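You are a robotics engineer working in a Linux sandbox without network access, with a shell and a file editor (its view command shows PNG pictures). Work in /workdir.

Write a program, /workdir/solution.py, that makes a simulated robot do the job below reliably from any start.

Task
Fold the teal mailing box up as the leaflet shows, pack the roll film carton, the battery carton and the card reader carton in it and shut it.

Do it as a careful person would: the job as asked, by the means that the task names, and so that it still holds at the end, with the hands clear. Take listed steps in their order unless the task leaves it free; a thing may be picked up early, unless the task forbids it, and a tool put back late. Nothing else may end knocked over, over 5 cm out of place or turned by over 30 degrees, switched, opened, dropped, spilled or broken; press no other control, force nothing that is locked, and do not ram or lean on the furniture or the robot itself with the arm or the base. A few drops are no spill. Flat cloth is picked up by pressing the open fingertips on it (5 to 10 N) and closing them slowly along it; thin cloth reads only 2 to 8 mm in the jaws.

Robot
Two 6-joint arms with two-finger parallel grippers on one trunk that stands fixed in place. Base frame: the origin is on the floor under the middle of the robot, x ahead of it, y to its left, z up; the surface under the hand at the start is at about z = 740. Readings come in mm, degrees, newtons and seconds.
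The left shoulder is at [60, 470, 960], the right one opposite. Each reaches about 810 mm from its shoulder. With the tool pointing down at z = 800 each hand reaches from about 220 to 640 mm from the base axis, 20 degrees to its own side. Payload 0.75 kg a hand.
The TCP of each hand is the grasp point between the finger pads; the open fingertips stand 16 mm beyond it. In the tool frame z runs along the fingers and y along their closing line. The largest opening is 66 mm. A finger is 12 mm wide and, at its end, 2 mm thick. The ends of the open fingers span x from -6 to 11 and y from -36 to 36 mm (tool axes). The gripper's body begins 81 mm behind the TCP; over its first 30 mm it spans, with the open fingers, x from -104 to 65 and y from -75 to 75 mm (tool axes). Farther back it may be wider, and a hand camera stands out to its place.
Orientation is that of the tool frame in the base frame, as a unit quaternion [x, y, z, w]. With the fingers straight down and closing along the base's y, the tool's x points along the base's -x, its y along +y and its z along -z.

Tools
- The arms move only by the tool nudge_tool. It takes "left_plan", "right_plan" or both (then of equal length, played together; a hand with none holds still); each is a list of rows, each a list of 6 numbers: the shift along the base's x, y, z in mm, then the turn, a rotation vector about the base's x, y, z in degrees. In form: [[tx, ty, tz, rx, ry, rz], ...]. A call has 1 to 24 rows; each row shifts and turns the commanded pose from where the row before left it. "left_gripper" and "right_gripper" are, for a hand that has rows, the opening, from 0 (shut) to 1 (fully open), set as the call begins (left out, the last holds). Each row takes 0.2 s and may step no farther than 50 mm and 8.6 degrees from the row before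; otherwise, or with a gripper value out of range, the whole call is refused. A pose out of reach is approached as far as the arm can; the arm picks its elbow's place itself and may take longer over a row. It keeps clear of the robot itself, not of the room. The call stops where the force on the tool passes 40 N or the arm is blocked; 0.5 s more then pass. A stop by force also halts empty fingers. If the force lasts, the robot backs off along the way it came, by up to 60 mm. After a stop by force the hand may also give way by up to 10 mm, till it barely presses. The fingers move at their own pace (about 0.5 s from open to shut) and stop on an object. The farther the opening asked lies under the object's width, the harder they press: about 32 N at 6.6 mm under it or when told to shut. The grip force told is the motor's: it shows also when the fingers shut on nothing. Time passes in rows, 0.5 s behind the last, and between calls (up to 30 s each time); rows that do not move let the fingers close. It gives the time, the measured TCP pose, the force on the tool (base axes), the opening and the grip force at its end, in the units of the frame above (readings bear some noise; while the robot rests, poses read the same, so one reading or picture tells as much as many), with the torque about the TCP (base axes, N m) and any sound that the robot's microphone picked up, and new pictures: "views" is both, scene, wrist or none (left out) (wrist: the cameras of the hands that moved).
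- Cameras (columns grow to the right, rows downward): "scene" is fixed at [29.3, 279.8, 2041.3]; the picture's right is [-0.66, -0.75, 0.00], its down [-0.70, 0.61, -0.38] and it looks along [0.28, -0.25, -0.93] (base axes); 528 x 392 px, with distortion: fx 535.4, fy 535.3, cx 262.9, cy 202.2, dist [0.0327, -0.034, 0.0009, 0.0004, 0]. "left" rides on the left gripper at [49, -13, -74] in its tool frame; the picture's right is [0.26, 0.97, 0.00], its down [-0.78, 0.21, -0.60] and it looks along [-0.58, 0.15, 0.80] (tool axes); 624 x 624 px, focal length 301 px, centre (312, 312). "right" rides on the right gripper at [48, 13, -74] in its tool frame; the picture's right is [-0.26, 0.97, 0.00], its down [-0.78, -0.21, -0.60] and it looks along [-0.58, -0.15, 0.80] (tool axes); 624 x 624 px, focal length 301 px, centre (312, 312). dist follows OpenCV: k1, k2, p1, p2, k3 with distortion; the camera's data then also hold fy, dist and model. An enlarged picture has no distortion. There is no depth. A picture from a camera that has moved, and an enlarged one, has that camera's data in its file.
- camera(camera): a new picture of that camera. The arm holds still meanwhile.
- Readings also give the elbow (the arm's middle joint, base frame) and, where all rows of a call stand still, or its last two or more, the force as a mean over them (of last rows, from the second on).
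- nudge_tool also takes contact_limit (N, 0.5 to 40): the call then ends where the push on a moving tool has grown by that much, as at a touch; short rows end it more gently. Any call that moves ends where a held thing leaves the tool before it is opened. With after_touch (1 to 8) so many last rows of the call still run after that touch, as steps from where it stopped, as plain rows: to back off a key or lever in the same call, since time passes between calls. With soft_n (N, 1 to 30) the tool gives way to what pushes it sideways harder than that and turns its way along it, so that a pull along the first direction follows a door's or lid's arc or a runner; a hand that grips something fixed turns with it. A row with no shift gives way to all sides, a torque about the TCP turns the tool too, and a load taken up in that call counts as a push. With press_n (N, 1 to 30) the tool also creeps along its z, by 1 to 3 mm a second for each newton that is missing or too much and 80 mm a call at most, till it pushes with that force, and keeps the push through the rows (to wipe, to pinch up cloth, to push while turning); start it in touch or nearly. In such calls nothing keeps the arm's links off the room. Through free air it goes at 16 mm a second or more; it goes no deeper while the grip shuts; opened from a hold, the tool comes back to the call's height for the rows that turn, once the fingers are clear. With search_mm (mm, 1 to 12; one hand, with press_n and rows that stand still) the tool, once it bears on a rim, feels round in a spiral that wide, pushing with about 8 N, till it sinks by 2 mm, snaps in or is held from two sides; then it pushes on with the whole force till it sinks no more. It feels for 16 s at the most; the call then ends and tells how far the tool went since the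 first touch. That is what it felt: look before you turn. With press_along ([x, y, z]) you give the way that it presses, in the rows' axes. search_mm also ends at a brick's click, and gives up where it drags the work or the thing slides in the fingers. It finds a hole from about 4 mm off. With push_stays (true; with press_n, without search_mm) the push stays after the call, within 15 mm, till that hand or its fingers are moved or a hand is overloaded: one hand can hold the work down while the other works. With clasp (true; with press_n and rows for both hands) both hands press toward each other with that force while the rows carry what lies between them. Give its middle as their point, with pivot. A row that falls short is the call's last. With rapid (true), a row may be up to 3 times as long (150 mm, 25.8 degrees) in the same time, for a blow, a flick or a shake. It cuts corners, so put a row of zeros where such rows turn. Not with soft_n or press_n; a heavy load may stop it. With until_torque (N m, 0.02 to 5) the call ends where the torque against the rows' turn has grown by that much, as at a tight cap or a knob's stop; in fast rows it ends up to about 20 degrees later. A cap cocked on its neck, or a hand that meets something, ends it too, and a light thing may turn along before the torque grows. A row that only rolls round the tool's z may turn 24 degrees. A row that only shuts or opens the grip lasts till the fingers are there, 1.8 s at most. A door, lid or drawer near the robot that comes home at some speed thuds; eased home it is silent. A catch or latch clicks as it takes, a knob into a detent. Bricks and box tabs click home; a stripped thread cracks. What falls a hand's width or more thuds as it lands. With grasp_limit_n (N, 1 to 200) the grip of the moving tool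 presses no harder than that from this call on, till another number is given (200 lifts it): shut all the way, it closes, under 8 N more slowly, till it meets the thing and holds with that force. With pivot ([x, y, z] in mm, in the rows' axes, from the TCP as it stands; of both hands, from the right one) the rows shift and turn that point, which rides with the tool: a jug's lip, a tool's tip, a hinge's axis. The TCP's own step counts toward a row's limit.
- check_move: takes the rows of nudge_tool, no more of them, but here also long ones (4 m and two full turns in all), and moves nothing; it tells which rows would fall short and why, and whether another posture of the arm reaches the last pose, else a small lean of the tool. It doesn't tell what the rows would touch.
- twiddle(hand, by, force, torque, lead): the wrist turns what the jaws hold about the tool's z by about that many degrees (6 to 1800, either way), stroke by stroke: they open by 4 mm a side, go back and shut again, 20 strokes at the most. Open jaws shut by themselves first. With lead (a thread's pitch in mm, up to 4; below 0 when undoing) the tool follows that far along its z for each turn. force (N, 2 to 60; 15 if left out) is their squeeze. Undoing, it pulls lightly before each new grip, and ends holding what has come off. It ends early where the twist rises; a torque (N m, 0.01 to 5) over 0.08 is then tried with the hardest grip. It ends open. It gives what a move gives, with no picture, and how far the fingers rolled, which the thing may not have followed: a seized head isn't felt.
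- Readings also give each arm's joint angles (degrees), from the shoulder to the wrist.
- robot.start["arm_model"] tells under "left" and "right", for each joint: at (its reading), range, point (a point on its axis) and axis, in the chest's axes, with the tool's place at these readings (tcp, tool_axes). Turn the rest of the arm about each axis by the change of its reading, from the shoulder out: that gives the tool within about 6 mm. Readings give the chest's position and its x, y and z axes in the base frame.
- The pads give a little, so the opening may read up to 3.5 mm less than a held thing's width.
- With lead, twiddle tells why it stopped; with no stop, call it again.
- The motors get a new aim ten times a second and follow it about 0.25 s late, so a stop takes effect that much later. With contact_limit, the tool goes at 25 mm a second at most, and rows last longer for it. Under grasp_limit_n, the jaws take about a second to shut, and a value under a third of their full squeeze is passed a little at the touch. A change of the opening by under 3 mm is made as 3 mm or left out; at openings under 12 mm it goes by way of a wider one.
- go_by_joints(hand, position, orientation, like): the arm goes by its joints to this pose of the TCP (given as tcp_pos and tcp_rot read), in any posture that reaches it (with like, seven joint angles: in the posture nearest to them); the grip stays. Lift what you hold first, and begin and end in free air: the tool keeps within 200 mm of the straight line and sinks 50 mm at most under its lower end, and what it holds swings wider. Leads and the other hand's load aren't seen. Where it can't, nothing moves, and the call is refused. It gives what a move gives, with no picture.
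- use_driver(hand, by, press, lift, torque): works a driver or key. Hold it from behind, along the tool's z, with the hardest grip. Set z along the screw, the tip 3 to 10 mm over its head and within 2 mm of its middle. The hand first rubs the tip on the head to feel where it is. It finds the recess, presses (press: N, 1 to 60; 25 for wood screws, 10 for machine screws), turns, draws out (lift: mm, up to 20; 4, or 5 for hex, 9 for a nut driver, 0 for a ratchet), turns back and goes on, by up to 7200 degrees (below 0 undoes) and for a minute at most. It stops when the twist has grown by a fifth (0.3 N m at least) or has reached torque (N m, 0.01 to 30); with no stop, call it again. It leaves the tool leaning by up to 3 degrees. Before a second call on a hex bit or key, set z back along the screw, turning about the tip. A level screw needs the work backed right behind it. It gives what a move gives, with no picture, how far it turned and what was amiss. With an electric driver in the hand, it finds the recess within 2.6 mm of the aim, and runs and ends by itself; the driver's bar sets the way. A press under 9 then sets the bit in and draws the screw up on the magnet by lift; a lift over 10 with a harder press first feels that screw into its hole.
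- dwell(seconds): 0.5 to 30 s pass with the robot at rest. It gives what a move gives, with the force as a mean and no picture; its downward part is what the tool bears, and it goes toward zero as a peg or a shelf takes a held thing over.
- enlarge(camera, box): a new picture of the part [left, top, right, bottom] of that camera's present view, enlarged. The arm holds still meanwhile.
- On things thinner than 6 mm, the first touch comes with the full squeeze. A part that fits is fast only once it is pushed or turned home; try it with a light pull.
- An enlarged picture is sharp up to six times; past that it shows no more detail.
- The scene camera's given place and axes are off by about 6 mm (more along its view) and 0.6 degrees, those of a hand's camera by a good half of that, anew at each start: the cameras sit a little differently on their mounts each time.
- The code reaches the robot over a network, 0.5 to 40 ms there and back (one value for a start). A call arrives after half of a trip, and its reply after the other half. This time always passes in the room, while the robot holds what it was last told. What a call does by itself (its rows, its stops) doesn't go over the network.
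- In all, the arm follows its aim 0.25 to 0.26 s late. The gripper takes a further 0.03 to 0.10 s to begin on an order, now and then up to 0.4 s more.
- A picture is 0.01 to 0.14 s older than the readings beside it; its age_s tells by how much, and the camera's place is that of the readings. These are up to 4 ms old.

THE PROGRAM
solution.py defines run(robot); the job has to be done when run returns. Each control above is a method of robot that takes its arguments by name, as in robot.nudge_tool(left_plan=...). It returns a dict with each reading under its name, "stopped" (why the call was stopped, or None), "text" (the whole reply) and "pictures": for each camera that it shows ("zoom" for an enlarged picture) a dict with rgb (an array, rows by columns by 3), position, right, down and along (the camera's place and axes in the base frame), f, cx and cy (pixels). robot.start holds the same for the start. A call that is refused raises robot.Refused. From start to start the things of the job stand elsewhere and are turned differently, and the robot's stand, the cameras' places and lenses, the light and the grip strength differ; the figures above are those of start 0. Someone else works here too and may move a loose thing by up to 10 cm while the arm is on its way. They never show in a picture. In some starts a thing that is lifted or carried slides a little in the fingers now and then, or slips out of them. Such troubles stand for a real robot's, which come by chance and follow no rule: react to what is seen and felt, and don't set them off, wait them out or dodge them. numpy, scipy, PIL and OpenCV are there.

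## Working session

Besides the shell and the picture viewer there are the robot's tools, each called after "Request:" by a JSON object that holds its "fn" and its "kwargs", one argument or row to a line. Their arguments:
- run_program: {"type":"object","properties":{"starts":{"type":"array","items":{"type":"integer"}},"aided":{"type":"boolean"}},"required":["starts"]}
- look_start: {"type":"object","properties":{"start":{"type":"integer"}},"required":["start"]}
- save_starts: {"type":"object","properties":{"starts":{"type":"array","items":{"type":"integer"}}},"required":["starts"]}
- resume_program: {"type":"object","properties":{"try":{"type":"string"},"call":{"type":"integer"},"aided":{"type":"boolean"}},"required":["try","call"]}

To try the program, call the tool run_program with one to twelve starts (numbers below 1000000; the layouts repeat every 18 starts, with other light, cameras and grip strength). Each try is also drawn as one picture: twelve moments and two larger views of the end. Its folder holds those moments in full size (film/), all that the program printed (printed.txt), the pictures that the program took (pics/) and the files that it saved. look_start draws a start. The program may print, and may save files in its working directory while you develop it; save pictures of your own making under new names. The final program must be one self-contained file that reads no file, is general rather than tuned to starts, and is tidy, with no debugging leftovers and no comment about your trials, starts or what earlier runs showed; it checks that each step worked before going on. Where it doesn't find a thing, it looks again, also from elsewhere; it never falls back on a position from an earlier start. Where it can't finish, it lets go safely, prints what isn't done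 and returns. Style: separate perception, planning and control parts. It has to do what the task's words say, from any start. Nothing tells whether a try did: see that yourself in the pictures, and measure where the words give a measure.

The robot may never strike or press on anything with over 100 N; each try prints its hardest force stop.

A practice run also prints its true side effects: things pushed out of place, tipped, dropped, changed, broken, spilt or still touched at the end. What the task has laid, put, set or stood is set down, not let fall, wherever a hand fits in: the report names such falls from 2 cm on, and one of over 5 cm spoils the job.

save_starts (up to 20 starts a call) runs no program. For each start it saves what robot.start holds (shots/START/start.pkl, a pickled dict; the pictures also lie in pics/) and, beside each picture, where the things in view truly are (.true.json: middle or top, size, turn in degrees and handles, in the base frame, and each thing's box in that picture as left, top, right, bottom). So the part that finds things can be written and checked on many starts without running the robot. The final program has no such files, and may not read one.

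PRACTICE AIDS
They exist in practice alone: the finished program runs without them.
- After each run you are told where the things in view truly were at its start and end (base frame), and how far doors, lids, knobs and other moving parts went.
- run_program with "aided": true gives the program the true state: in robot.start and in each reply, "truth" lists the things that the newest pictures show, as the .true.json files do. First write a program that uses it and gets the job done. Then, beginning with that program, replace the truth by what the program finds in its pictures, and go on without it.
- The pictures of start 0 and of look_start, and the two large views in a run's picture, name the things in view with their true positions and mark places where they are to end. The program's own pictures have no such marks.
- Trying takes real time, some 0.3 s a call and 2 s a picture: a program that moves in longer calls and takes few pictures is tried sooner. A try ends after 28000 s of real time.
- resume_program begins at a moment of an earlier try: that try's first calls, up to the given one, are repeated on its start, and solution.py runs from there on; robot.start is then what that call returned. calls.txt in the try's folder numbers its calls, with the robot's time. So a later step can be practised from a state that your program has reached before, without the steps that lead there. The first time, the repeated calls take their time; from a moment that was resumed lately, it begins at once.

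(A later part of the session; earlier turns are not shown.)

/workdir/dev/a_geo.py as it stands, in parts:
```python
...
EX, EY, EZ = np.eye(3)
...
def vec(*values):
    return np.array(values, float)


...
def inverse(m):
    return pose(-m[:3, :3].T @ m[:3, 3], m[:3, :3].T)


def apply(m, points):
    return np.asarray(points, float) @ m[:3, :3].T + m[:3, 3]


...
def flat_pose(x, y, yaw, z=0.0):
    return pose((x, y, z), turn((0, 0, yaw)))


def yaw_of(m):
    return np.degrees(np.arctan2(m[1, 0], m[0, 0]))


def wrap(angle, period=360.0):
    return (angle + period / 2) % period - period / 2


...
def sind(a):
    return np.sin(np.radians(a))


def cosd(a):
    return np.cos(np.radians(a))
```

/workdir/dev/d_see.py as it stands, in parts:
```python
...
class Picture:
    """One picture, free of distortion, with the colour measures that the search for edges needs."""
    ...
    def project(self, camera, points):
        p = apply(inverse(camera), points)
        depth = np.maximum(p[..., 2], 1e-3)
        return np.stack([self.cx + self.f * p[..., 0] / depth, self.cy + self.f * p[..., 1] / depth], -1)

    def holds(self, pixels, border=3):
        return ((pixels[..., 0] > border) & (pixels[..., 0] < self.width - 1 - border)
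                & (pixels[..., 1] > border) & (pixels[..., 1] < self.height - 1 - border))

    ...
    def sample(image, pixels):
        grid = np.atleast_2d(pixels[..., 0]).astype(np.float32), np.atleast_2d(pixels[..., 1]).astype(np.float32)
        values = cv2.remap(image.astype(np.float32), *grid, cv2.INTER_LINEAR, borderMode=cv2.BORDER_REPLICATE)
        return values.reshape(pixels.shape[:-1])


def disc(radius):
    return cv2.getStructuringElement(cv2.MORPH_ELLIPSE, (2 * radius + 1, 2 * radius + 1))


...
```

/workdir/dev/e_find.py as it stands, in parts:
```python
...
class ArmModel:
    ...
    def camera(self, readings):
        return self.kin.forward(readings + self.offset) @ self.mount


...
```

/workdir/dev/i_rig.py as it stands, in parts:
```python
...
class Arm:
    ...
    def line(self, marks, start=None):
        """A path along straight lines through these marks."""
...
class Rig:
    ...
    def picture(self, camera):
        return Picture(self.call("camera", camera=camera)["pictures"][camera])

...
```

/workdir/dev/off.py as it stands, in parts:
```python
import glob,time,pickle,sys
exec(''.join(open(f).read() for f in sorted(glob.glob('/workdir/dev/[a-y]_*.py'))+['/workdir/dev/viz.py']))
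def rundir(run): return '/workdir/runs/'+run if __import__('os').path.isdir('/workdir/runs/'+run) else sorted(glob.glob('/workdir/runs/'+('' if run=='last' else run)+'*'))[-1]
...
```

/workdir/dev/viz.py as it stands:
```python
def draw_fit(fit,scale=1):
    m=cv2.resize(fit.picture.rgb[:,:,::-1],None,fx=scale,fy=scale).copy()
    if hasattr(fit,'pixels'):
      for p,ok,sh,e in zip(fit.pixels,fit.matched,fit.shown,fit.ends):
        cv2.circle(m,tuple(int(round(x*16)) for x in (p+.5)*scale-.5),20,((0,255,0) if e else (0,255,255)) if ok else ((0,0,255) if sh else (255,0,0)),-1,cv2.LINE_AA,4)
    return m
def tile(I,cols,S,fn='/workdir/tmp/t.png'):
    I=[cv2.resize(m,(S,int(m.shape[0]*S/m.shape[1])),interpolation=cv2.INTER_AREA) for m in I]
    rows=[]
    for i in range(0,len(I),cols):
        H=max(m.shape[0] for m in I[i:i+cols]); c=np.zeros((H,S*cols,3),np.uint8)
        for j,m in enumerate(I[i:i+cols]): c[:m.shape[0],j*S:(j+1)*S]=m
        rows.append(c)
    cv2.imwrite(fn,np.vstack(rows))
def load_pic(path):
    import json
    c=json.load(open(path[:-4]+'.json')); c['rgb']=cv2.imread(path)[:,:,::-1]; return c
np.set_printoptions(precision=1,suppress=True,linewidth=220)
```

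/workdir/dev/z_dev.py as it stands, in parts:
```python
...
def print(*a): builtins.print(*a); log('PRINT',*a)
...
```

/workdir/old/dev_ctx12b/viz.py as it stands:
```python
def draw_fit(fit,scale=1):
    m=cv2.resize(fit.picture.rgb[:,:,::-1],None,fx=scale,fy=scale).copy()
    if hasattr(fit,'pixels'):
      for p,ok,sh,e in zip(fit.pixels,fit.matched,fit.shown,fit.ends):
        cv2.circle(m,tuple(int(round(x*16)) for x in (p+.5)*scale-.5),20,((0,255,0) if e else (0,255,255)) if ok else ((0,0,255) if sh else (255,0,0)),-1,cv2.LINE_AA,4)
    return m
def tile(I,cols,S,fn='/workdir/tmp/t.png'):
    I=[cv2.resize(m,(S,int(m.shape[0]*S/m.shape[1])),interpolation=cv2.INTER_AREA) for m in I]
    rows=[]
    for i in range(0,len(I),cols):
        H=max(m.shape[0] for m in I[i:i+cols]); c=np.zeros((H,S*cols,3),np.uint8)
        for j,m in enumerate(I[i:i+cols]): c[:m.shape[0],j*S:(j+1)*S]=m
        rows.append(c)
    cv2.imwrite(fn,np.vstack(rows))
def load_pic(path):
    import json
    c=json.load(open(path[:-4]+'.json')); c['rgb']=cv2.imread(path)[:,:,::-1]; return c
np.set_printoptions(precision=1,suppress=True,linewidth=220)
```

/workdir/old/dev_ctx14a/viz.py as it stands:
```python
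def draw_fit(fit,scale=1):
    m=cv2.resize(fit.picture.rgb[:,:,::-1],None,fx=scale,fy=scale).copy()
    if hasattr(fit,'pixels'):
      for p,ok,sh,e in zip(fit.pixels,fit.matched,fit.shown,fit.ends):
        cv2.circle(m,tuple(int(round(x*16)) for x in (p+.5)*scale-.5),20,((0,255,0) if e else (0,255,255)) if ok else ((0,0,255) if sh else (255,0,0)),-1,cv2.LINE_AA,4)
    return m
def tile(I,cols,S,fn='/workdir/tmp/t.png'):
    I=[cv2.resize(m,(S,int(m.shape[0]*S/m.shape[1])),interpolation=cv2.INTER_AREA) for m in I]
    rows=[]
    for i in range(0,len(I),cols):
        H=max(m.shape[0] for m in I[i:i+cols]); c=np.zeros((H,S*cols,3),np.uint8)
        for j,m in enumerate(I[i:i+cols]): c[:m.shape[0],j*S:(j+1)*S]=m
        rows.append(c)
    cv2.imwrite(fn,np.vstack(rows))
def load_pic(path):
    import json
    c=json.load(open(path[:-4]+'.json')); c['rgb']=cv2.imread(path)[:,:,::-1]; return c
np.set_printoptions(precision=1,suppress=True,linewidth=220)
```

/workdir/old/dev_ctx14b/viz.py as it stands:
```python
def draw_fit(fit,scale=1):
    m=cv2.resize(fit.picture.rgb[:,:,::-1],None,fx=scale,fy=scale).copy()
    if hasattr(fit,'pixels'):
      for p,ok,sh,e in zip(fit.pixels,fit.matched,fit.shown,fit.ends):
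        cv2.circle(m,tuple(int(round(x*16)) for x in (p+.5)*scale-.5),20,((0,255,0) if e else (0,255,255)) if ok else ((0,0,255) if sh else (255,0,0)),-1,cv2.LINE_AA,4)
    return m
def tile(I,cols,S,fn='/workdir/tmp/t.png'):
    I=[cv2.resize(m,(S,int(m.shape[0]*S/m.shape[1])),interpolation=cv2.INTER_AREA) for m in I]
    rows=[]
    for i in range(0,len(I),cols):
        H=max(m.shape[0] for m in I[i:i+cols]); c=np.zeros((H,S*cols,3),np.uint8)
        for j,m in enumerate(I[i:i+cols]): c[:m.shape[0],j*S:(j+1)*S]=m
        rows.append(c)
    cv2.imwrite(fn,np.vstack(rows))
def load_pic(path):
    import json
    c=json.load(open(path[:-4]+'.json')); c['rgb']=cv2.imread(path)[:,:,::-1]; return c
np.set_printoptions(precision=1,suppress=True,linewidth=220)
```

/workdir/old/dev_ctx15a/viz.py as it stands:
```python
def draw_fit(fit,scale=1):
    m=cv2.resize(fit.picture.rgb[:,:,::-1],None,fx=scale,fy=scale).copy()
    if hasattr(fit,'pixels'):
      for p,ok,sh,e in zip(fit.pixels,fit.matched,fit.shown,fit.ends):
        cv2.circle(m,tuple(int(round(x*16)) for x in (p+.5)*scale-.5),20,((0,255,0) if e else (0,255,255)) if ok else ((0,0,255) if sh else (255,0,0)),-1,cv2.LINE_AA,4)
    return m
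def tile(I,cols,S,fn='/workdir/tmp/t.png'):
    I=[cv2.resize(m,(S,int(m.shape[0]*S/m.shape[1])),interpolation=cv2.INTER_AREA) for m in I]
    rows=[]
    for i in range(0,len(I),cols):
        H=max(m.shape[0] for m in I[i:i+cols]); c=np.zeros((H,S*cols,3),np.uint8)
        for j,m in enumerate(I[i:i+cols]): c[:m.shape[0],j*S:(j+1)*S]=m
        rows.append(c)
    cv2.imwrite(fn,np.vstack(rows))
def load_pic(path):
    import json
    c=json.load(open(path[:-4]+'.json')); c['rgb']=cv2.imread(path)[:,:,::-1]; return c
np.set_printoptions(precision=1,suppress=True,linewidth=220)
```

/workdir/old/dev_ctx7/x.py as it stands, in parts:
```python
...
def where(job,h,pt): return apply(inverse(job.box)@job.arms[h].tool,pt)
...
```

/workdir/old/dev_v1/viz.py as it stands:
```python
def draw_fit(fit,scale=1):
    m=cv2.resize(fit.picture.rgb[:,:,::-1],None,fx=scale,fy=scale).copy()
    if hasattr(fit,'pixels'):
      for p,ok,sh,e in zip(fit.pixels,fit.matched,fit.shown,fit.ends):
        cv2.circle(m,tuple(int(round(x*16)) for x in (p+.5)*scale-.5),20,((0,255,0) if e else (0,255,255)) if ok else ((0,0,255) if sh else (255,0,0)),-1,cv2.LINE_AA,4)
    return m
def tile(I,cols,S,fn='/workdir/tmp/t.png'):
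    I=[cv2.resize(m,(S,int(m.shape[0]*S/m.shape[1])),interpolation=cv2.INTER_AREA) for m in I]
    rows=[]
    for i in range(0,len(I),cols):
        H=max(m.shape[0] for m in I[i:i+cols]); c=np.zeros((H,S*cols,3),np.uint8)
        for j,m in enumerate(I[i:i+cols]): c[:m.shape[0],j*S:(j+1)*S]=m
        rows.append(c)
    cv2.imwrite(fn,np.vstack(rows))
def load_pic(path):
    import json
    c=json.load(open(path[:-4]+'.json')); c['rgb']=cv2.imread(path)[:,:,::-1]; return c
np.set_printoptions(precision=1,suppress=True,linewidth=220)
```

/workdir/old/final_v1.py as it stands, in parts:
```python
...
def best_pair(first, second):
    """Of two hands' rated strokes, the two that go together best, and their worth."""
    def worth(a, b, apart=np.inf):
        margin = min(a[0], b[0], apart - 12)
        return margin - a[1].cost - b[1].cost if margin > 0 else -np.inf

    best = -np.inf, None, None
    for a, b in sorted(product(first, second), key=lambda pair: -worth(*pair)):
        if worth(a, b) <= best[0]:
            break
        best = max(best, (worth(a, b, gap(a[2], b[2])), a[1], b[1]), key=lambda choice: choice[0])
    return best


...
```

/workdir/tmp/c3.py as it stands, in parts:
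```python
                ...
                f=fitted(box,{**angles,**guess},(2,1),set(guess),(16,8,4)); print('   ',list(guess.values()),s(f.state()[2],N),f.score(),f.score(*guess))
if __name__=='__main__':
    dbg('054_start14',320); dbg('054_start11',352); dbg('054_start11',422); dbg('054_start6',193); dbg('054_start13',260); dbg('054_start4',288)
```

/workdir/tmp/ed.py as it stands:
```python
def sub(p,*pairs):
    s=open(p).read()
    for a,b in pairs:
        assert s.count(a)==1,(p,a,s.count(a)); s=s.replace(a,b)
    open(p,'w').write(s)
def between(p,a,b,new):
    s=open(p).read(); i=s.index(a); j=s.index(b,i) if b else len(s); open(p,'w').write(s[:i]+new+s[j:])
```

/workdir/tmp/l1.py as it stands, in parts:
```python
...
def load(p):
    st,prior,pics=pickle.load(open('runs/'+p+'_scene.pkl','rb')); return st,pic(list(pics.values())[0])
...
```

```bash
cd /workdir && cat > dev/f_carton.py <<'E'
CARTONS = {"roll film": (75.0, 28.0, 28.0), "battery": (60.0, 42.0, 22.0), "card reader": (68.0, 38.0, 20.0)}
BOARD = 8.0  # the thickness of the board on which the cartons lie
CLEAR = 0.45  # a carton that shows this clearly is surely there


class Carton:
    """A carton as seen: the pose of the middle of its bottom, its size as it lies, and how clearly it showed."""

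    def __init__(self, name, place, size, clearness):
        self.name, self.place, self.size, self.clearness = name, place, vec(*size), clearness

    def seen_from(self, frame):
        return Carton(self.name, frame @ self.place, self.size, self.clearness)

    def corners(self):
        return apply(self.place, [self.size * corner for corner in product((-0.5, 0.5), (-0.5, 0.5), (0, 1))])


def soft_fall(inner, outer):
    fall = np.clip(inner - outer, -0.3, 0.8)
    return np.sign(fall) * np.sqrt(np.abs(fall))


def weakest_counts(sides):
    return (np.min(sides, 0) + np.mean(sides, 0)) / 2


class CartonSearch:
    """Looks for one carton (purple, orange or white) near a point in a picture. `colour` tells how much each pixel
    has of the carton's colour, its print left out, and `own` whether it can be of that colour at all. The white
    carton's sides may lie in shade, so its outline is that of its top; the others' includes the sides in view."""

    def __init__(self, picture, camera, name, point):
        self.picture, self.camera, self.name, self.level = picture, camera, name, point[2]
        r, g, b = cv2.split(cv2.GaussianBlur(np.log(picture.rgb.astype(np.float32) + 15), (0, 0), 0.6))
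        magenta, self.grey, self.sides_show = (r + b) / 2 - g, (r + g + b) / 3, name != "card reader"
        if name == "roll film":
            colour, self.own = 2 * np.clip(magenta, 0, 0.3), magenta > 0.09
        elif name == "battery":
            colour, self.own = 0.8 * np.clip(np.minimum(r - b, 3 * (r - g)), 0.1, 1.1), (r - b > 0.55) & (r - g > 0.2)
        else:
            colour = 1.5 * (np.minimum(g, b) - 0.5 * np.abs(r - b))
            self.own = (np.abs(magenta) < 0.07) & (np.abs(r - b) < 0.35) & (self.grey > 4.4)
        pixels_per_mm = picture.f / np.linalg.norm(point - camera[:3, 3])
        self.colour = cv2.morphologyEx(colour, cv2.MORPH_CLOSE, disc(round(2 * pixels_per_mm + 0.4)))

    def at(self, image, points):
        return self.picture.sample(image, self.picture.project(self.camera, points))

    def scan(self, size, low, high, cell=3.0):
        """Places (x, y, yaw) between two corners of the table at which the colour falls off across all four sides
        of the carton's outline, the best first."""
        half = np.linalg.norm(high - low) / 2 + size[0]
        grid = np.stack(np.meshgrid(*[np.arange(-half, half, cell)] * 2, [0.0], indexing="ij"), -1)[:, :, 0]
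        cells, found = [round(0.8 * side / cell) | 1 for side in size[:2]], []
        for yaw in range(0, 180, 9):
            frame = flat_pose(*(low + high) / 2, yaw, self.level)
            points, eye = apply(frame, grid), apply(inverse(frame), self.camera[:3, 3])
            bottom, top = (self.at(self.colour, points + z * EZ) for z in (0, size[2]))
            sides = []
            for k, sign in product((0, 1), (-1, 1)):
                in_view = (sign * (eye[k] - grid[..., k]) > size[k] / 2) & self.sides_show
                shifts = [-sign * round((size[k] / 2 + gap) / cell) for gap in (-4.5, 4.5)]
                upper, lower = (cv2.blur(soft_fall(*(np.roll(image, n, k) for n in shifts)),
                                         (cells[1 - k], 1)[::1 - 2 * k]) for image in (top, bottom))
                sides.append(np.where(in_view, np.maximum(upper, lower), upper))
            wanted = ((points[..., :2] > low) & (points[..., :2] < high)).all(-1)
            wanted &= self.picture.holds(self.picture.project(self.camera, points))
            wanted &= cv2.blur(self.at(self.own, points + size[2] * EZ), cells[::-1]) > 0.5
            scores = np.where(wanted, weakest_counts(sides), -1)
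            found.append((scores.max(), np.r_[points.reshape(-1, 3)[scores.argmax(), :2], yaw]))
        return [place for _, place in sorted(found, key=lambda entry: -entry[0])]

    def contrast(self, size, places, gap):
        """The measure of `scan` at any places (x, y, yaw), taken this far (mm) to both sides of the outline."""
        c, s = cosd(places[:, 2]), sind(places[:, 2])
        axes = np.stack([np.c_[c, s], np.c_[-s, c]])

        def fall_at(flat, height):
            points = np.concatenate([flat, np.full(flat.shape[:-1] + (1,), self.level + height)], -1)
            values = self.at(self.colour, points.reshape(len(places), -1, 3)).reshape(len(places), -1, 2)
            shown = self.picture.holds(self.picture.project(self.camera, points)).all(-1)
            return (soft_fall(values[..., 0], values[..., 1]) * shown).mean(1)

        sides = []
        for k, sign in product((0, 1), (-1, 1)):
            outward, along = sign * axes[k], axes[1 - k]
            middle = places[:, :2] + outward * size[k] / 2
            in_view = (((self.camera[:2, 3] - middle) * outward).sum(1) > 0) & self.sides_show
            offsets = np.linspace(-0.42, 0.42, 9) * size[1 - k]
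            flat = (middle[:, None, None] + along[:, None, None] * offsets[:, None, None]
                    + outward[:, None, None] * vec(-gap, gap)[:, None])
            sides.append(np.maximum(fall_at(flat, size[2]), np.where(in_view, fall_at(flat, 0), -1)))
        return weakest_counts(sides)

    def fit(self, size, place):
        """The carton that fits best near a place (x, y, yaw). It counts only if its top has the right colour, and
        for more if that bears print."""
        pixel = np.linalg.norm(np.r_[place[:2], self.level] - self.camera[:3, 3]) / self.picture.f
        for gap, step, turn_by in ((3.0, 2.0, 3.0), (1.5, 1.0, 1.5), (0.7, 0.4, 0.6)):
            places = place + np.array(list(product(range(-2, 3), repeat=3))) * (step, step, turn_by)
            scores = self.contrast(size, places, max(gap, 1.2 * pixel))
            place = np.average(places, 0, np.exp((scores - scores.max()) / 0.008))
        place = flat_pose(*place, self.level)
        top = apply(place, np.array(list(product(np.linspace(-0.4, 0.4, 30), np.linspace(-0.36, 0.36, 16), [1]))) * size)
        printed = np.ptp(np.percentile(self.at(self.grey, top), (8, 70))) > 0.15
        return Carton(self.name, place, size, (scores.max() + 0.2 * printed) * (self.at(self.own, top).mean() > 0.5))


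def find_carton(picture, camera, name, low, high, level, turned_over=False):
    """The carton that shows most clearly between two corners of the table, lying on this level."""
    length, width, height = CARTONS[name]
    search = CartonSearch(picture, camera, name, np.r_[(low + high) / 2, level])
    sizes = {(length, width, height), (length, height, width) if turned_over else (length, width, height)}
    return max((search.fit(size, place) for size in sizes for place in search.scan(size, low, high)[:4]),
               key=lambda carton: carton.clearness)


E
cat > tmp/cst2.py <<'E'
import pickle,sys,collections,glob
exec(''.join(open(f).read() for f in sorted(glob.glob('/workdir/dev/[a-y]_*.py'))))
np.set_printoptions(precision=2,suppress=True,linewidth=200)
D=pickle.load(open('tmp/cds.pkl','rb')); gain=float(sys.argv[1])
def pic(e,gain=1):
    p=dict(e['pic']); p['rgb']=np.clip(cv2.imdecode(p['rgb'],1)*float(gain),0,255).astype(np.uint8); return Picture(p)
S=collections.defaultdict(list); ref={}
for e in D:
    n=e['want']
    if n not in CARTONS or n not in e['T']: continue
    p=pic(e,gain); x,y,z,yaw,_=e['T'][n]; lev=z-CARTONS[n][2]/2-0.7
    m=vec(x,y); lo,hi=(m-45,m+45) if e['kind']!='zoom' else (vec(210,-480),vec(690,80))
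    c=find_carton(p,e['cam'],n,lo,hi,lev)
    d=c.place[:2,3]-m; ref.setdefault(e['run'],[]).append(d)
    S[n,e['kind']=='zoom',lev>745].append((c.clearness,d,wrap(yaw_of(c.place)-yaw,180),e['run'],e['call']))
for k in sorted(S):
    a=sorted(S[k],key=lambda v:v[0]); err=[(round(float(np.linalg.norm(v[1]-np.median(ref[v[3]],0))),1),v[3],v[4]) for v in a]
    print(k,len(a),'low',[(round(float(v[0]),2),v[3],v[4]) for v in a[:3]],'med %.2f'%a[len(a)//2][0],'\n    err med',np.median([x[0] for x in err]),sorted(err)[-3:],'yaw',np.abs([v[2] for v in a]).max().round(1))
E
time python3 tmp/cst2.py 1 & python3 tmp/cst2.py 1.25 > tmp/o2.txt; wait; echo; cat tmp/o2.txt
```

```text
('battery', False, False) 27 low [(0.53, '070/32', 797), (0.66, '055/2', 621), (0.71, '070/26', 580)] med 0.86 
    err med 1.5 [(3.5, '070/27', 477), (3.8, '055/2', 621), (4.4, '070/25', 491)] yaw 3.6
('battery', False, True) 47 low [(0.67, '055/2', 608), (0.67, '054/2', 442), (0.73, '055/2', 606)] med 0.85 
    err med 0.9 [(2.9, '055/2', 606), (3.0, '055/2', 608), (5.8, '054/2', 442)] yaw 0.9
('battery', True, False) 1 low [(0.88, '054/2', 468)] med 0.88 
    err med 1.7 [(1.7, '054/2', 468)] yaw 0.3
('battery', True, True) 26 low [(0.74, '070/31', 531), (0.85, '055/13', 504), (0.87, '070/32', 777)] med 0.91 
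    err med 1.6 [(2.5, '070/29', 461), (2.7, '057/35', 451), (3.0, '070/24', 444)] yaw 1.8
('card reader', False, False) 22 low [(1.06, '070/24', 488), (1.09, '070/26', 602), (1.09, '054/11', 513)] med 1.09 
    err med 1.1 [(2.6, '070/31', 574), (2.9, '070/27', 519), (3.8, '070/25', 516)] yaw 1.2
('card reader', False, True) 45 low [(0.52, '070/27', 485), (0.59, '055/2', 629), (0.6, '070/20', 454)] med 0.89 
    err med 0.7 [(2.0, '057/28', 490), (2.3, '070/20', 454), (2.5, '070/20', 452)] yaw 1.5
('card reader', True, True) 38 low [(0.8, '070/31', 552), (0.9, '055/13', 525), (0.92, '055/2', 624)] med 1.00 
    err med 0.9 [(2.1, '070/31', 552), (2.6, '057/35', 473), (2.7, '070/25', 494)] yaw 1.3
('roll film', False, False) 25 low [(0.75, '054/14', 545), (0.8, '070/23', 447), (0.82, '054/8', 497)] med 0.88 
    err med 1.3 [(3.7, '055/13', 501), (4.2, '070/25', 470), (5.0, '070/31', 528)] yaw 0.9
('roll film', False, True) 63 low [(0.0, '057/19', 480), (0.66, '057/22', 428), (0.69, '070/33', 556)] med 0.81 
    err med 1.1 [(6.9, '070/31', 510), (7.0, '070/31', 466), (7.4, '070/31', 482)] yaw 1.2
('roll film', True, True) 32 low [(0.65, '070/31', 508), (0.65, '070/31', 480), (0.66, '070/31', 464)] med 0.83 
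    err med 1.6 [(3.0, '057/35', 427), (3.1, '070/24', 422), (3.8, '070/27', 438)] yaw 0.9

('battery', False, False) 27 low [(0.55, '070/32', 797), (0.58, '054/2', 454), (0.67, '055/2', 621)] med 0.83 
    err med 1.5 [(3.5, '055/2', 621), (3.7, '070/32', 797), (4.4, '070/25', 491)] yaw 4.7
('battery', False, True) 47 low [(0.65, '055/2', 608), (0.66, '054/2', 442), (0.72, '055/2', 606)] med 0.83 
    err med 0.9 [(3.3, '055/2', 606), (3.4, '055/2', 608), (5.8, '054/2', 442)] yaw 0.8
('battery', True, False) 1 low [(0.82, '054/2', 468)] med 0.82 
    err med 0.9 [(0.9, '054/2', 468)] yaw 0.1
('battery', True, True) 26 low [(0.75, '070/31', 531), (0.86, '055/2', 603), (0.86, '054/2', 440)] med 0.90 
    err med 1.7000000000000002 [(2.5, '070/25', 473), (2.7, '057/35', 451), (3.0, '070/24', 444)] yaw 0.8
('card reader', False, False) 22 low [(1.08, '070/24', 488), (1.09, '070/23', 493), (1.09, '054/11', 513)] med 1.09 
    err med 1.05 [(2.6, '070/31', 574), (2.8, '070/27', 519), (3.7, '070/25', 516)] yaw 1.1
('card reader', False, True) 45 low [(0.48, '055/2', 629), (0.49, '070/27', 485), (0.61, '070/20', 454)] med 0.87 
    err med 0.7 [(2.0, '057/28', 490), (2.0, '070/20', 454), (2.3, '070/20', 452)] yaw 1.9
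('card reader', True, True) 38 low [(0.5, '054/2', 501), (0.5, '054/2', 497), (0.51, '054/2', 485)] med 0.98 
    err med 1.0 [(2.4, '057/28', 487), (2.6, '057/35', 473), (2.8, '070/25', 494)] yaw 1.4
('roll film', False, False) 25 low [(0.73, '054/14', 545), (0.79, '070/23', 447), (0.83, '054/8', 497)] med 0.89 
    err med 1.4 [(3.7, '055/13', 501), (4.0, '070/25', 470), (4.9, '070/31', 528)] yaw 0.9
('roll film', False, True) 63 low [(0.0, '057/19', 480), (0.66, '057/22', 428), (0.68, '070/33', 556)] med 0.82 
    err med 1.2 [(6.8, '070/31', 510), (6.9, '070/31', 466), (7.3, '070/31', 482)] yaw 1.1
('roll film', True, True) 32 low [(0.66, '070/31', 508), (0.66, '070/31', 480), (0.66, '070/31', 464)] med 0.84 
    err med 1.65 [(3.0, '057/35', 427), (3.1, '070/24', 422), (3.8, '070/27', 438)] yaw 1.1
real	1m57.156s
user	1m55.180s
sys	0m1.010s
```

```bash
cd /workdir && cat > tmp/cst3.py <<'E'
import pickle,sys,collections,glob
exec(''.join(open(f).read() for f in sorted(glob.glob('/workdir/dev/[a-y]_*.py')))+open('dev/viz.py').read())
D=pickle.load(open('tmp/cds.pkl','rb'))
def pic(e,gain=1):
    p=dict(e['pic']); p['rgb']=np.clip(cv2.imdecode(p['rgb'],1)*float(gain),0,255).astype(np.uint8); return Picture(p)
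def draw(p,cam,c,t):
    m=p.rgb[:,:,::-1].copy(); P=p.project(cam,c.corners())
    for a,b in((1,3),(3,7),(7,5),(5,1)): cv2.line(m,tuple(P[a].round().astype(int)),tuple(P[b].round().astype(int)),(0,0,255),1,cv2.LINE_AA)
    cv2.putText(m,t+' %.2f'%c.clearness,(4,24),0,0.8,(255,0,0),2,cv2.LINE_AA); return m
if __name__=='__main__':
  I=[]
  for e in D:
    if (e['run'],e['call']) in (('057/19',480),('070/27',485),('055/2',629),('070/20',454),('070/32',797),('070/25',491)):
        n=e['want']; p=pic(e); x,y,z,yaw,_=e['T'][n]; lev=z-CARTONS[n][2]/2-0.7; m=vec(x,y)
        I.append(draw(p,e['cam'],find_carton(p,e['cam'],n,m-45,m+45,lev),e['run']))
  for k in(564,566):
    p=Picture(load_pic(f'runs/074_start38/pics/{k}_right.png')); m=vec(577,-229)
    I.append(draw(p,p.told_pose,find_carton(p,p.told_pose,'card reader',m-45,m+45,748),'074/38'))
  tile(I,4,390)
E
python3 tmp/cst3.py; grep -a '#4[78][0-9] carton' runs/057_start19/log.txt | head
```

```text
  #475 carton roll film [ 605.7 -177.5  747.9] 98.7 28.0 c0.51 | T ([604.0, -172.0, 762.0], 100.0, 0)
  #478 carton roll film [ 604.4 -175.   747.9] 99.0 28.0 c0.51 | T ([604.0, -172.0, 762.0], 100.0, 0)
  #480 carton roll film [ 568.3 -177.7  747.9] 97.7 28.0 c0.37 | T ([568.0, -175.0, 762.0], 99.0, 0)
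```

View /workdir/tmp/t.png

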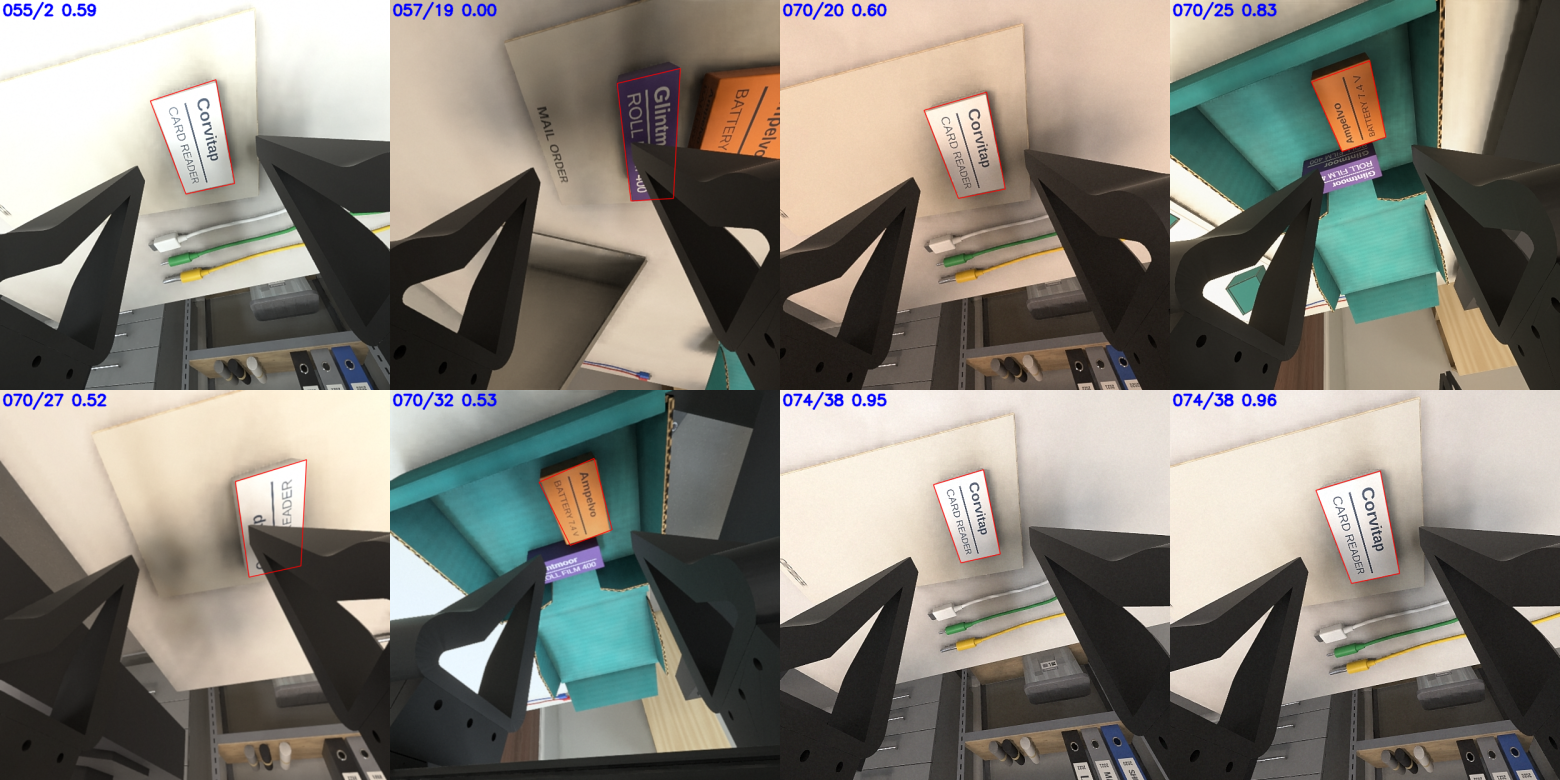

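```bash
cd /workdir && cat > tmp/c7.py <<'E'
exec(open('/workdir/old/final_v1.py').read()+open('dev/viz.py').read())
p=Picture(load_pic('runs/074_start38/pics/566_right.png')); m=vec(577,-229)
print('old',[(dz,round(float(find_carton(p,p.told_pose,'card reader',m-45,m+45,748+dz).clearness),2)) for dz in(-8,-6,-4,-2,0,2,4,6,8)])
E
python3 tmp/c7.py; python3 - <<'E'
exec(open('/workdir/tmp/ed.py').read())
sub('/workdir/dev/f_carton.py',
('''        for gap, step, turn_by in ((3.0,''','''        best = -np.inf
        for gap, step, turn_by in ((3.0,'''),
('''            place = np.average(places, 0, np.exp((scores - scores.max()) / 0.008))
''','''            place, best = np.average(places, 0, np.exp((scores - scores.max()) / 0.008)), max(best, scores.max())
'''),("(scores.max() + 0.2 * printed)","(best + 0.2 * printed)"))
E
cat > tmp/c8.py <<'E'
__name__='x'; exec(open('tmp/cst3.py').read())
p=Picture(load_pic('runs/074_start38/pics/566_right.png')); m=vec(577,-229)
print('new',[(dz,round(float((c:=find_carton(p,p.told_pose,'card reader',m-45,m+45,748+dz)).clearness),2),c.place[:2,3]) for dz in(-8,-6,-4,-2,0,2,4,6,8)])
# false positives: pictures in which the carton isn't in the searched region
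F=collections.defaultdict(list); I=[]
for e in D:
    if e['kind']!='zoom' or not e['want']: continue
    p=pic(e)
    for n in CARTONS:
        if n not in e['T']: continue
        x,y,z,yaw,_=e['T'][n]
        if n==e['want'] and z>757.5:
            q=p.rgb.copy(); P=p.project(e['cam'],Carton(n,flat_pose(x,y,yaw,746),vec(*CARTONS[n])+(14,14,4),1).corners())
            cv2.fillConvexPoly(q,cv2.convexHull(P.round().astype(np.int32)),(60,60,60)); p2=pic(e); p2.rgb=q
            c=find_carton(p2,e['cam'],n,vec(210,-480),vec(690,260),747,True); F[n].append((round(float(c.clearness),2),e['run'],c.place[:2,3].round(),len(I))); I.append(draw(p2,e['cam'],c,n))
for n in F: print(n,len(F[n]),sorted(F[n],key=lambda v:-v[0])[:6])
tile([I[v[3]] for n in F for v in sorted(F[n],key=lambda v:-v[0])[:(6 if n=='card reader' else 1)]],4,390)
E
time python3 tmp/c8.py
```

```text
old [(-8, 0.17), (-6, 0.21), (-4, 0.47), (-2, 0.76), (0, 0.76), (2, 0.49), (4, 0.28), (6, 0.21), (8, 0.13)]
new [(-8, 0.99, array([ 573.5, -227.6])), (-6, 0.99, array([ 573.4, -226.7])), (-4, 0.99, array([ 573.3, -226.4])), (-2, 0.99, array([ 573.7, -225.9])), (0, 0.98, array([ 574.3, -225.2])), (2, 0.97, array([ 574.2, -224.5])), (4, 0.96, array([ 574.5, -224.5])), (6, 0.92, array([ 574.1, -224.5])), (8, 0.92, array([ 574.6, -223.5]))]
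roll film 32 [(0.0, '054/11', array([ -66., -626.]), 0), (0.0, '054/11', array([ -66., -626.]), 1), (0.0, '054/14', array([ -66., -626.]), 4), (0.0, '054/14', array([ -66., -626.]), 5), (0.0, '054/14', array([ -66., -626.]), 6), (0.0, '054/2', array([ -66., -626.]), 13)]
battery 26 [(0.46, '055/13', array([ 464., -292.]), 29), (0.46, '070/31', array([ 452., -262.]), 88), (0.43, '057/19', array([ 497., -393.]), 43), (0.42, '070/26', array([ 494., -341.]), 76), (0.0, '054/11', array([ -51., -611.]), 2), (0.0, '054/14', array([ -51., -611.]), 7)]
card reader 38 [(0.57, '054/8', array([641., 225.]), 26), (0.57, '055/13', array([ 465., -238.]), 30), (0.56, '054/8', array([641., 225.]), 25), (0.55, '054/11', array([234.,  40.]), 3), (0.55, '054/8', array([640., 224.]), 24), (0.54, '054/14', array([234., 129.]), 8)]
real	2m30.765s
user	2m32.798s
sys	0m7.721s
```

View /workdir/tmp/t.png

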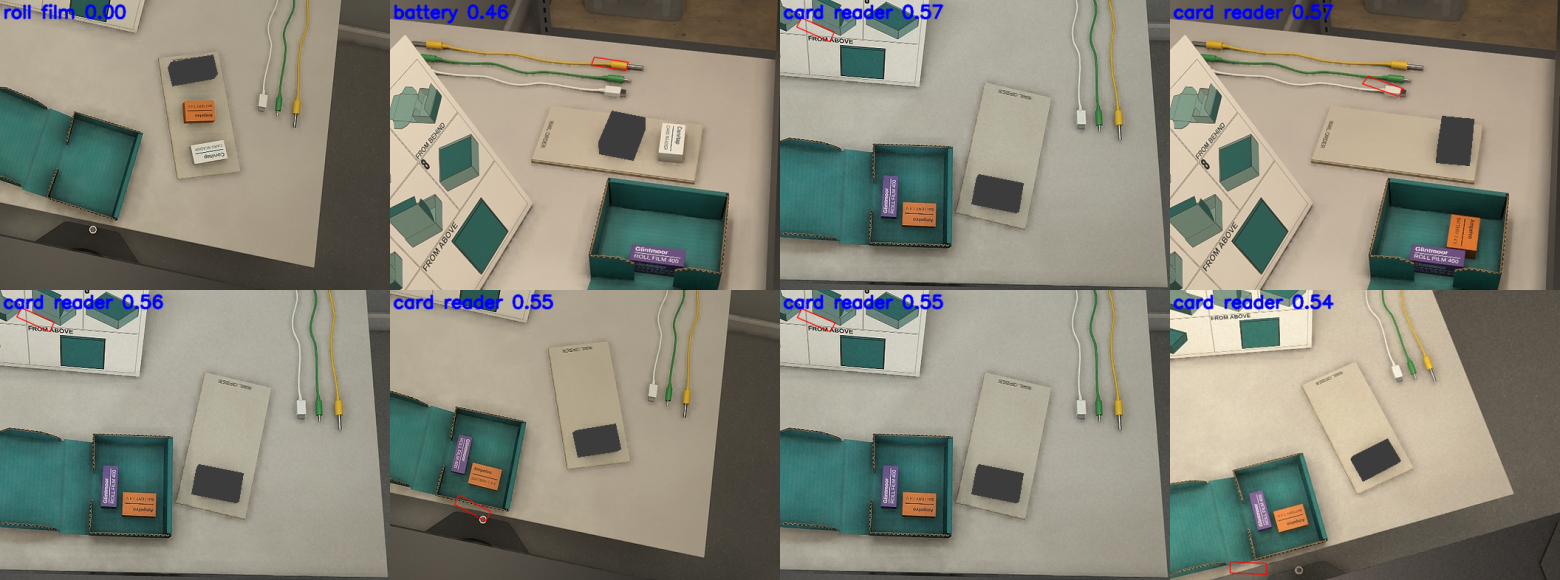

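```bash
cd /workdir && ls dev && wc -l dev/*.py && cat dev/f_carton.py
```

```text
a_geo.py
attic
b_kin.py
c_model.py
d_see.py
e_find.py
f_carton.py
g_eyes.py
h_plan.py
i_rig.py
j_hands.py
k_job.py
off.py
viz.py
z_dev.py
   103 dev/a_geo.py
    70 dev/b_kin.py
   105 dev/c_model.py
   216 dev/d_see.py
   124 dev/e_find.py
   119 dev/f_carton.py
   164 dev/g_eyes.py
   784 dev/h_plan.py
   213 dev/i_rig.py
   127 dev/j_hands.py
   464 dev/k_job.py
     9 dev/off.py
    18 dev/viz.py
    84 dev/z_dev.py
  2600 total
CARTONS = {"roll film": (75.0, 28.0, 28.0), "battery": (60.0, 42.0, 22.0), "card reader": (68.0, 38.0, 20.0)}
BOARD = 8.0  # the thickness of the board on which the cartons lie
CLEAR = 0.45  # a carton that shows this clearly is surely there


class Carton:
    """A carton as seen: the pose of the middle of its bottom, its size as it lies, and how clearly it showed."""

    def __init__(self, name, place, size, clearness):
        self.name, self.place, self.size, self.clearness = name, place, vec(*size), clearness

    def seen_from(self, frame):
        return Carton(self.name, frame @ self.place, self.size, self.clearness)

    def corners(self):
        return apply(self.place, [self.size * corner for corner in product((-0.5, 0.5), (-0.5, 0.5), (0, 1))])


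def soft_fall(inner, outer):
    fall = np.clip(inner - outer, -0.3, 0.8)
    return np.sign(fall) * np.sqrt(np.abs(fall))


def weakest_counts(sides):
    return (np.min(sides, 0) + np.mean(sides, 0)) / 2


class CartonSearch:
    """Looks for one carton (purple, orange or white) near a point in a picture. `colour` tells how much each pixel
    has of the carton's colour, its print left out, and `own` whether it can be of that colour at all. The white
    carton's sides may lie in shade, so its outline is that of its top; the others' includes the sides in view."""

    def __init__(self, picture, camera, name, point):
        self.picture, self.camera, self.name, self.level = picture, camera, name, point[2]
        r, g, b = cv2.split(cv2.GaussianBlur(np.log(picture.rgb.astype(np.float32) + 15), (0, 0), 0.6))
        magenta, self.grey, self.sides_show = (r + b) / 2 - g, (r + g + b) / 3, name != "card reader"
        if name == "roll film":
            colour, self.own = 2 * np.clip(magenta, 0, 0.3), magenta > 0.09
        elif name == "battery":
            colour, self.own = 0.8 * np.clip(np.minimum(r - b, 3 * (r - g)), 0.1, 1.1), (r - b > 0.55) & (r - g > 0.2)
        else:
            colour = 1.5 * (np.minimum(g, b) - 0.5 * np.abs(r - b))
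            self.own = (np.abs(magenta) < 0.07) & (np.abs(r - b) < 0.35) & (self.grey > 4.4)
        pixels_per_mm = picture.f / np.linalg.norm(point - camera[:3, 3])
        self.colour = cv2.morphologyEx(colour, cv2.MORPH_CLOSE, disc(round(2 * pixels_per_mm + 0.4)))

    def at(self, image, points):
        return self.picture.sample(image, self.picture.project(self.camera, points))

    def scan(self, size, low, high, cell=3.0):
        """Places (x, y, yaw) between two corners of the table at which the colour falls off across all four sides
        of the carton's outline, the best first."""
        half = np.linalg.norm(high - low) / 2 + size[0]
        grid = np.stack(np.meshgrid(*[np.arange(-half, half, cell)] * 2, [0.0], indexing="ij"), -1)[:, :, 0]
        cells, found = [round(0.8 * side / cell) | 1 for side in size[:2]], []
        for yaw in range(0, 180, 9):
            frame = flat_pose(*(low + high) / 2, yaw, self.level)
            points, eye = apply(frame, grid), apply(inverse(frame), self.camera[:3, 3])
            bottom, top = (self.at(self.colour, points + z * EZ) for z in (0, size[2]))
            sides = []
            for k, sign in product((0, 1), (-1, 1)):
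                in_view = (sign * (eye[k] - grid[..., k]) > size[k] / 2) & self.sides_show
                shifts = [-sign * round((size[k] / 2 + gap) / cell) for gap in (-4.5, 4.5)]
                upper, lower = (cv2.blur(soft_fall(*(np.roll(image, n, k) for n in shifts)),
                                         (cells[1 - k], 1)[::1 - 2 * k]) for image in (top, bottom))
                sides.append(np.where(in_view, np.maximum(upper, lower), upper))
            wanted = ((points[..., :2] > low) & (points[..., :2] < high)).all(-1)
            wanted &= self.picture.holds(self.picture.project(self.camera, points))
            wanted &= cv2.blur(self.at(self.own, points + size[2] * EZ), cells[::-1]) > 0.5
            scores = np.where(wanted, weakest_counts(sides), -1)
            found.append((scores.max(), np.r_[points.reshape(-1, 3)[scores.argmax(), :2], yaw]))
        return [place for _, place in sorted(found, key=lambda entry: -entry[0])]

    def contrast(self, size, places, gap):
        """The measure of `scan` at any places (x, y, yaw), taken this far (mm) to both sides of the outline."""
        c, s = cosd(places[:, 2]), sind(places[:, 2])
        axes = np.stack([np.c_[c, s], np.c_[-s, c]])

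        def fall_at(flat, height):
            points = np.concatenate([flat, np.full(flat.shape[:-1] + (1,), self.level + height)], -1)
            values = self.at(self.colour, points.reshape(len(places), -1, 3)).reshape(len(places), -1, 2)
            shown = self.picture.holds(self.picture.project(self.camera, points)).all(-1)
            return (soft_fall(values[..., 0], values[..., 1]) * shown).mean(1)

        sides = []
        for k, sign in product((0, 1), (-1, 1)):
            outward, along = sign * axes[k], axes[1 - k]
            middle = places[:, :2] + outward * size[k] / 2
            in_view = (((self.camera[:2, 3] - middle) * outward).sum(1) > 0) & self.sides_show
            offsets = np.linspace(-0.42, 0.42, 9) * size[1 - k]
            flat = (middle[:, None, None] + along[:, None, None] * offsets[:, None, None]
                    + outward[:, None, None] * vec(-gap, gap)[:, None])
            sides.append(np.maximum(fall_at(flat, size[2]), np.where(in_view, fall_at(flat, 0), -1)))
        return weakest_counts(sides)

    def fit(self, size, place):
        """The carton that fits best near a place (x, y, yaw). It counts only if its top has the right colour, and
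        for more if that bears print."""
        pixel = np.linalg.norm(np.r_[place[:2], self.level] - self.camera[:3, 3]) / self.picture.f
        best = -np.inf
        for gap, step, turn_by in ((3.0, 2.0, 3.0), (1.5, 1.0, 1.5), (0.7, 0.4, 0.6)):
            places = place + np.array(list(product(range(-2, 3), repeat=3))) * (step, step, turn_by)
            scores = self.contrast(size, places, max(gap, 1.2 * pixel))
            place, best = np.average(places, 0, np.exp((scores - scores.max()) / 0.008)), max(best, scores.max())
        place = flat_pose(*place, self.level)
        top = apply(place, np.array(list(product(np.linspace(-0.4, 0.4, 30), np.linspace(-0.36, 0.36, 16), [1]))) * size)
        printed = np.ptp(np.percentile(self.at(self.grey, top), (8, 70))) > 0.15
        return Carton(self.name, place, size, (best + 0.2 * printed) * (self.at(self.own, top).mean() > 0.5))


def find_carton(picture, camera, name, low, high, level, turned_over=False):
    """The carton that shows most clearly between two corners of the table, lying on this level."""
    length, width, height = CARTONS[name]
    search = CartonSearch(picture, camera, name, np.r_[(low + high) / 2, level])
    sizes = {(length, width, height), (length, height, width) if turned_over else (length, width, height)}
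    return max((search.fit(size, place) for size in sizes for place in search.scan(size, low, high)[:4]),
               key=lambda carton: carton.clearness)
```

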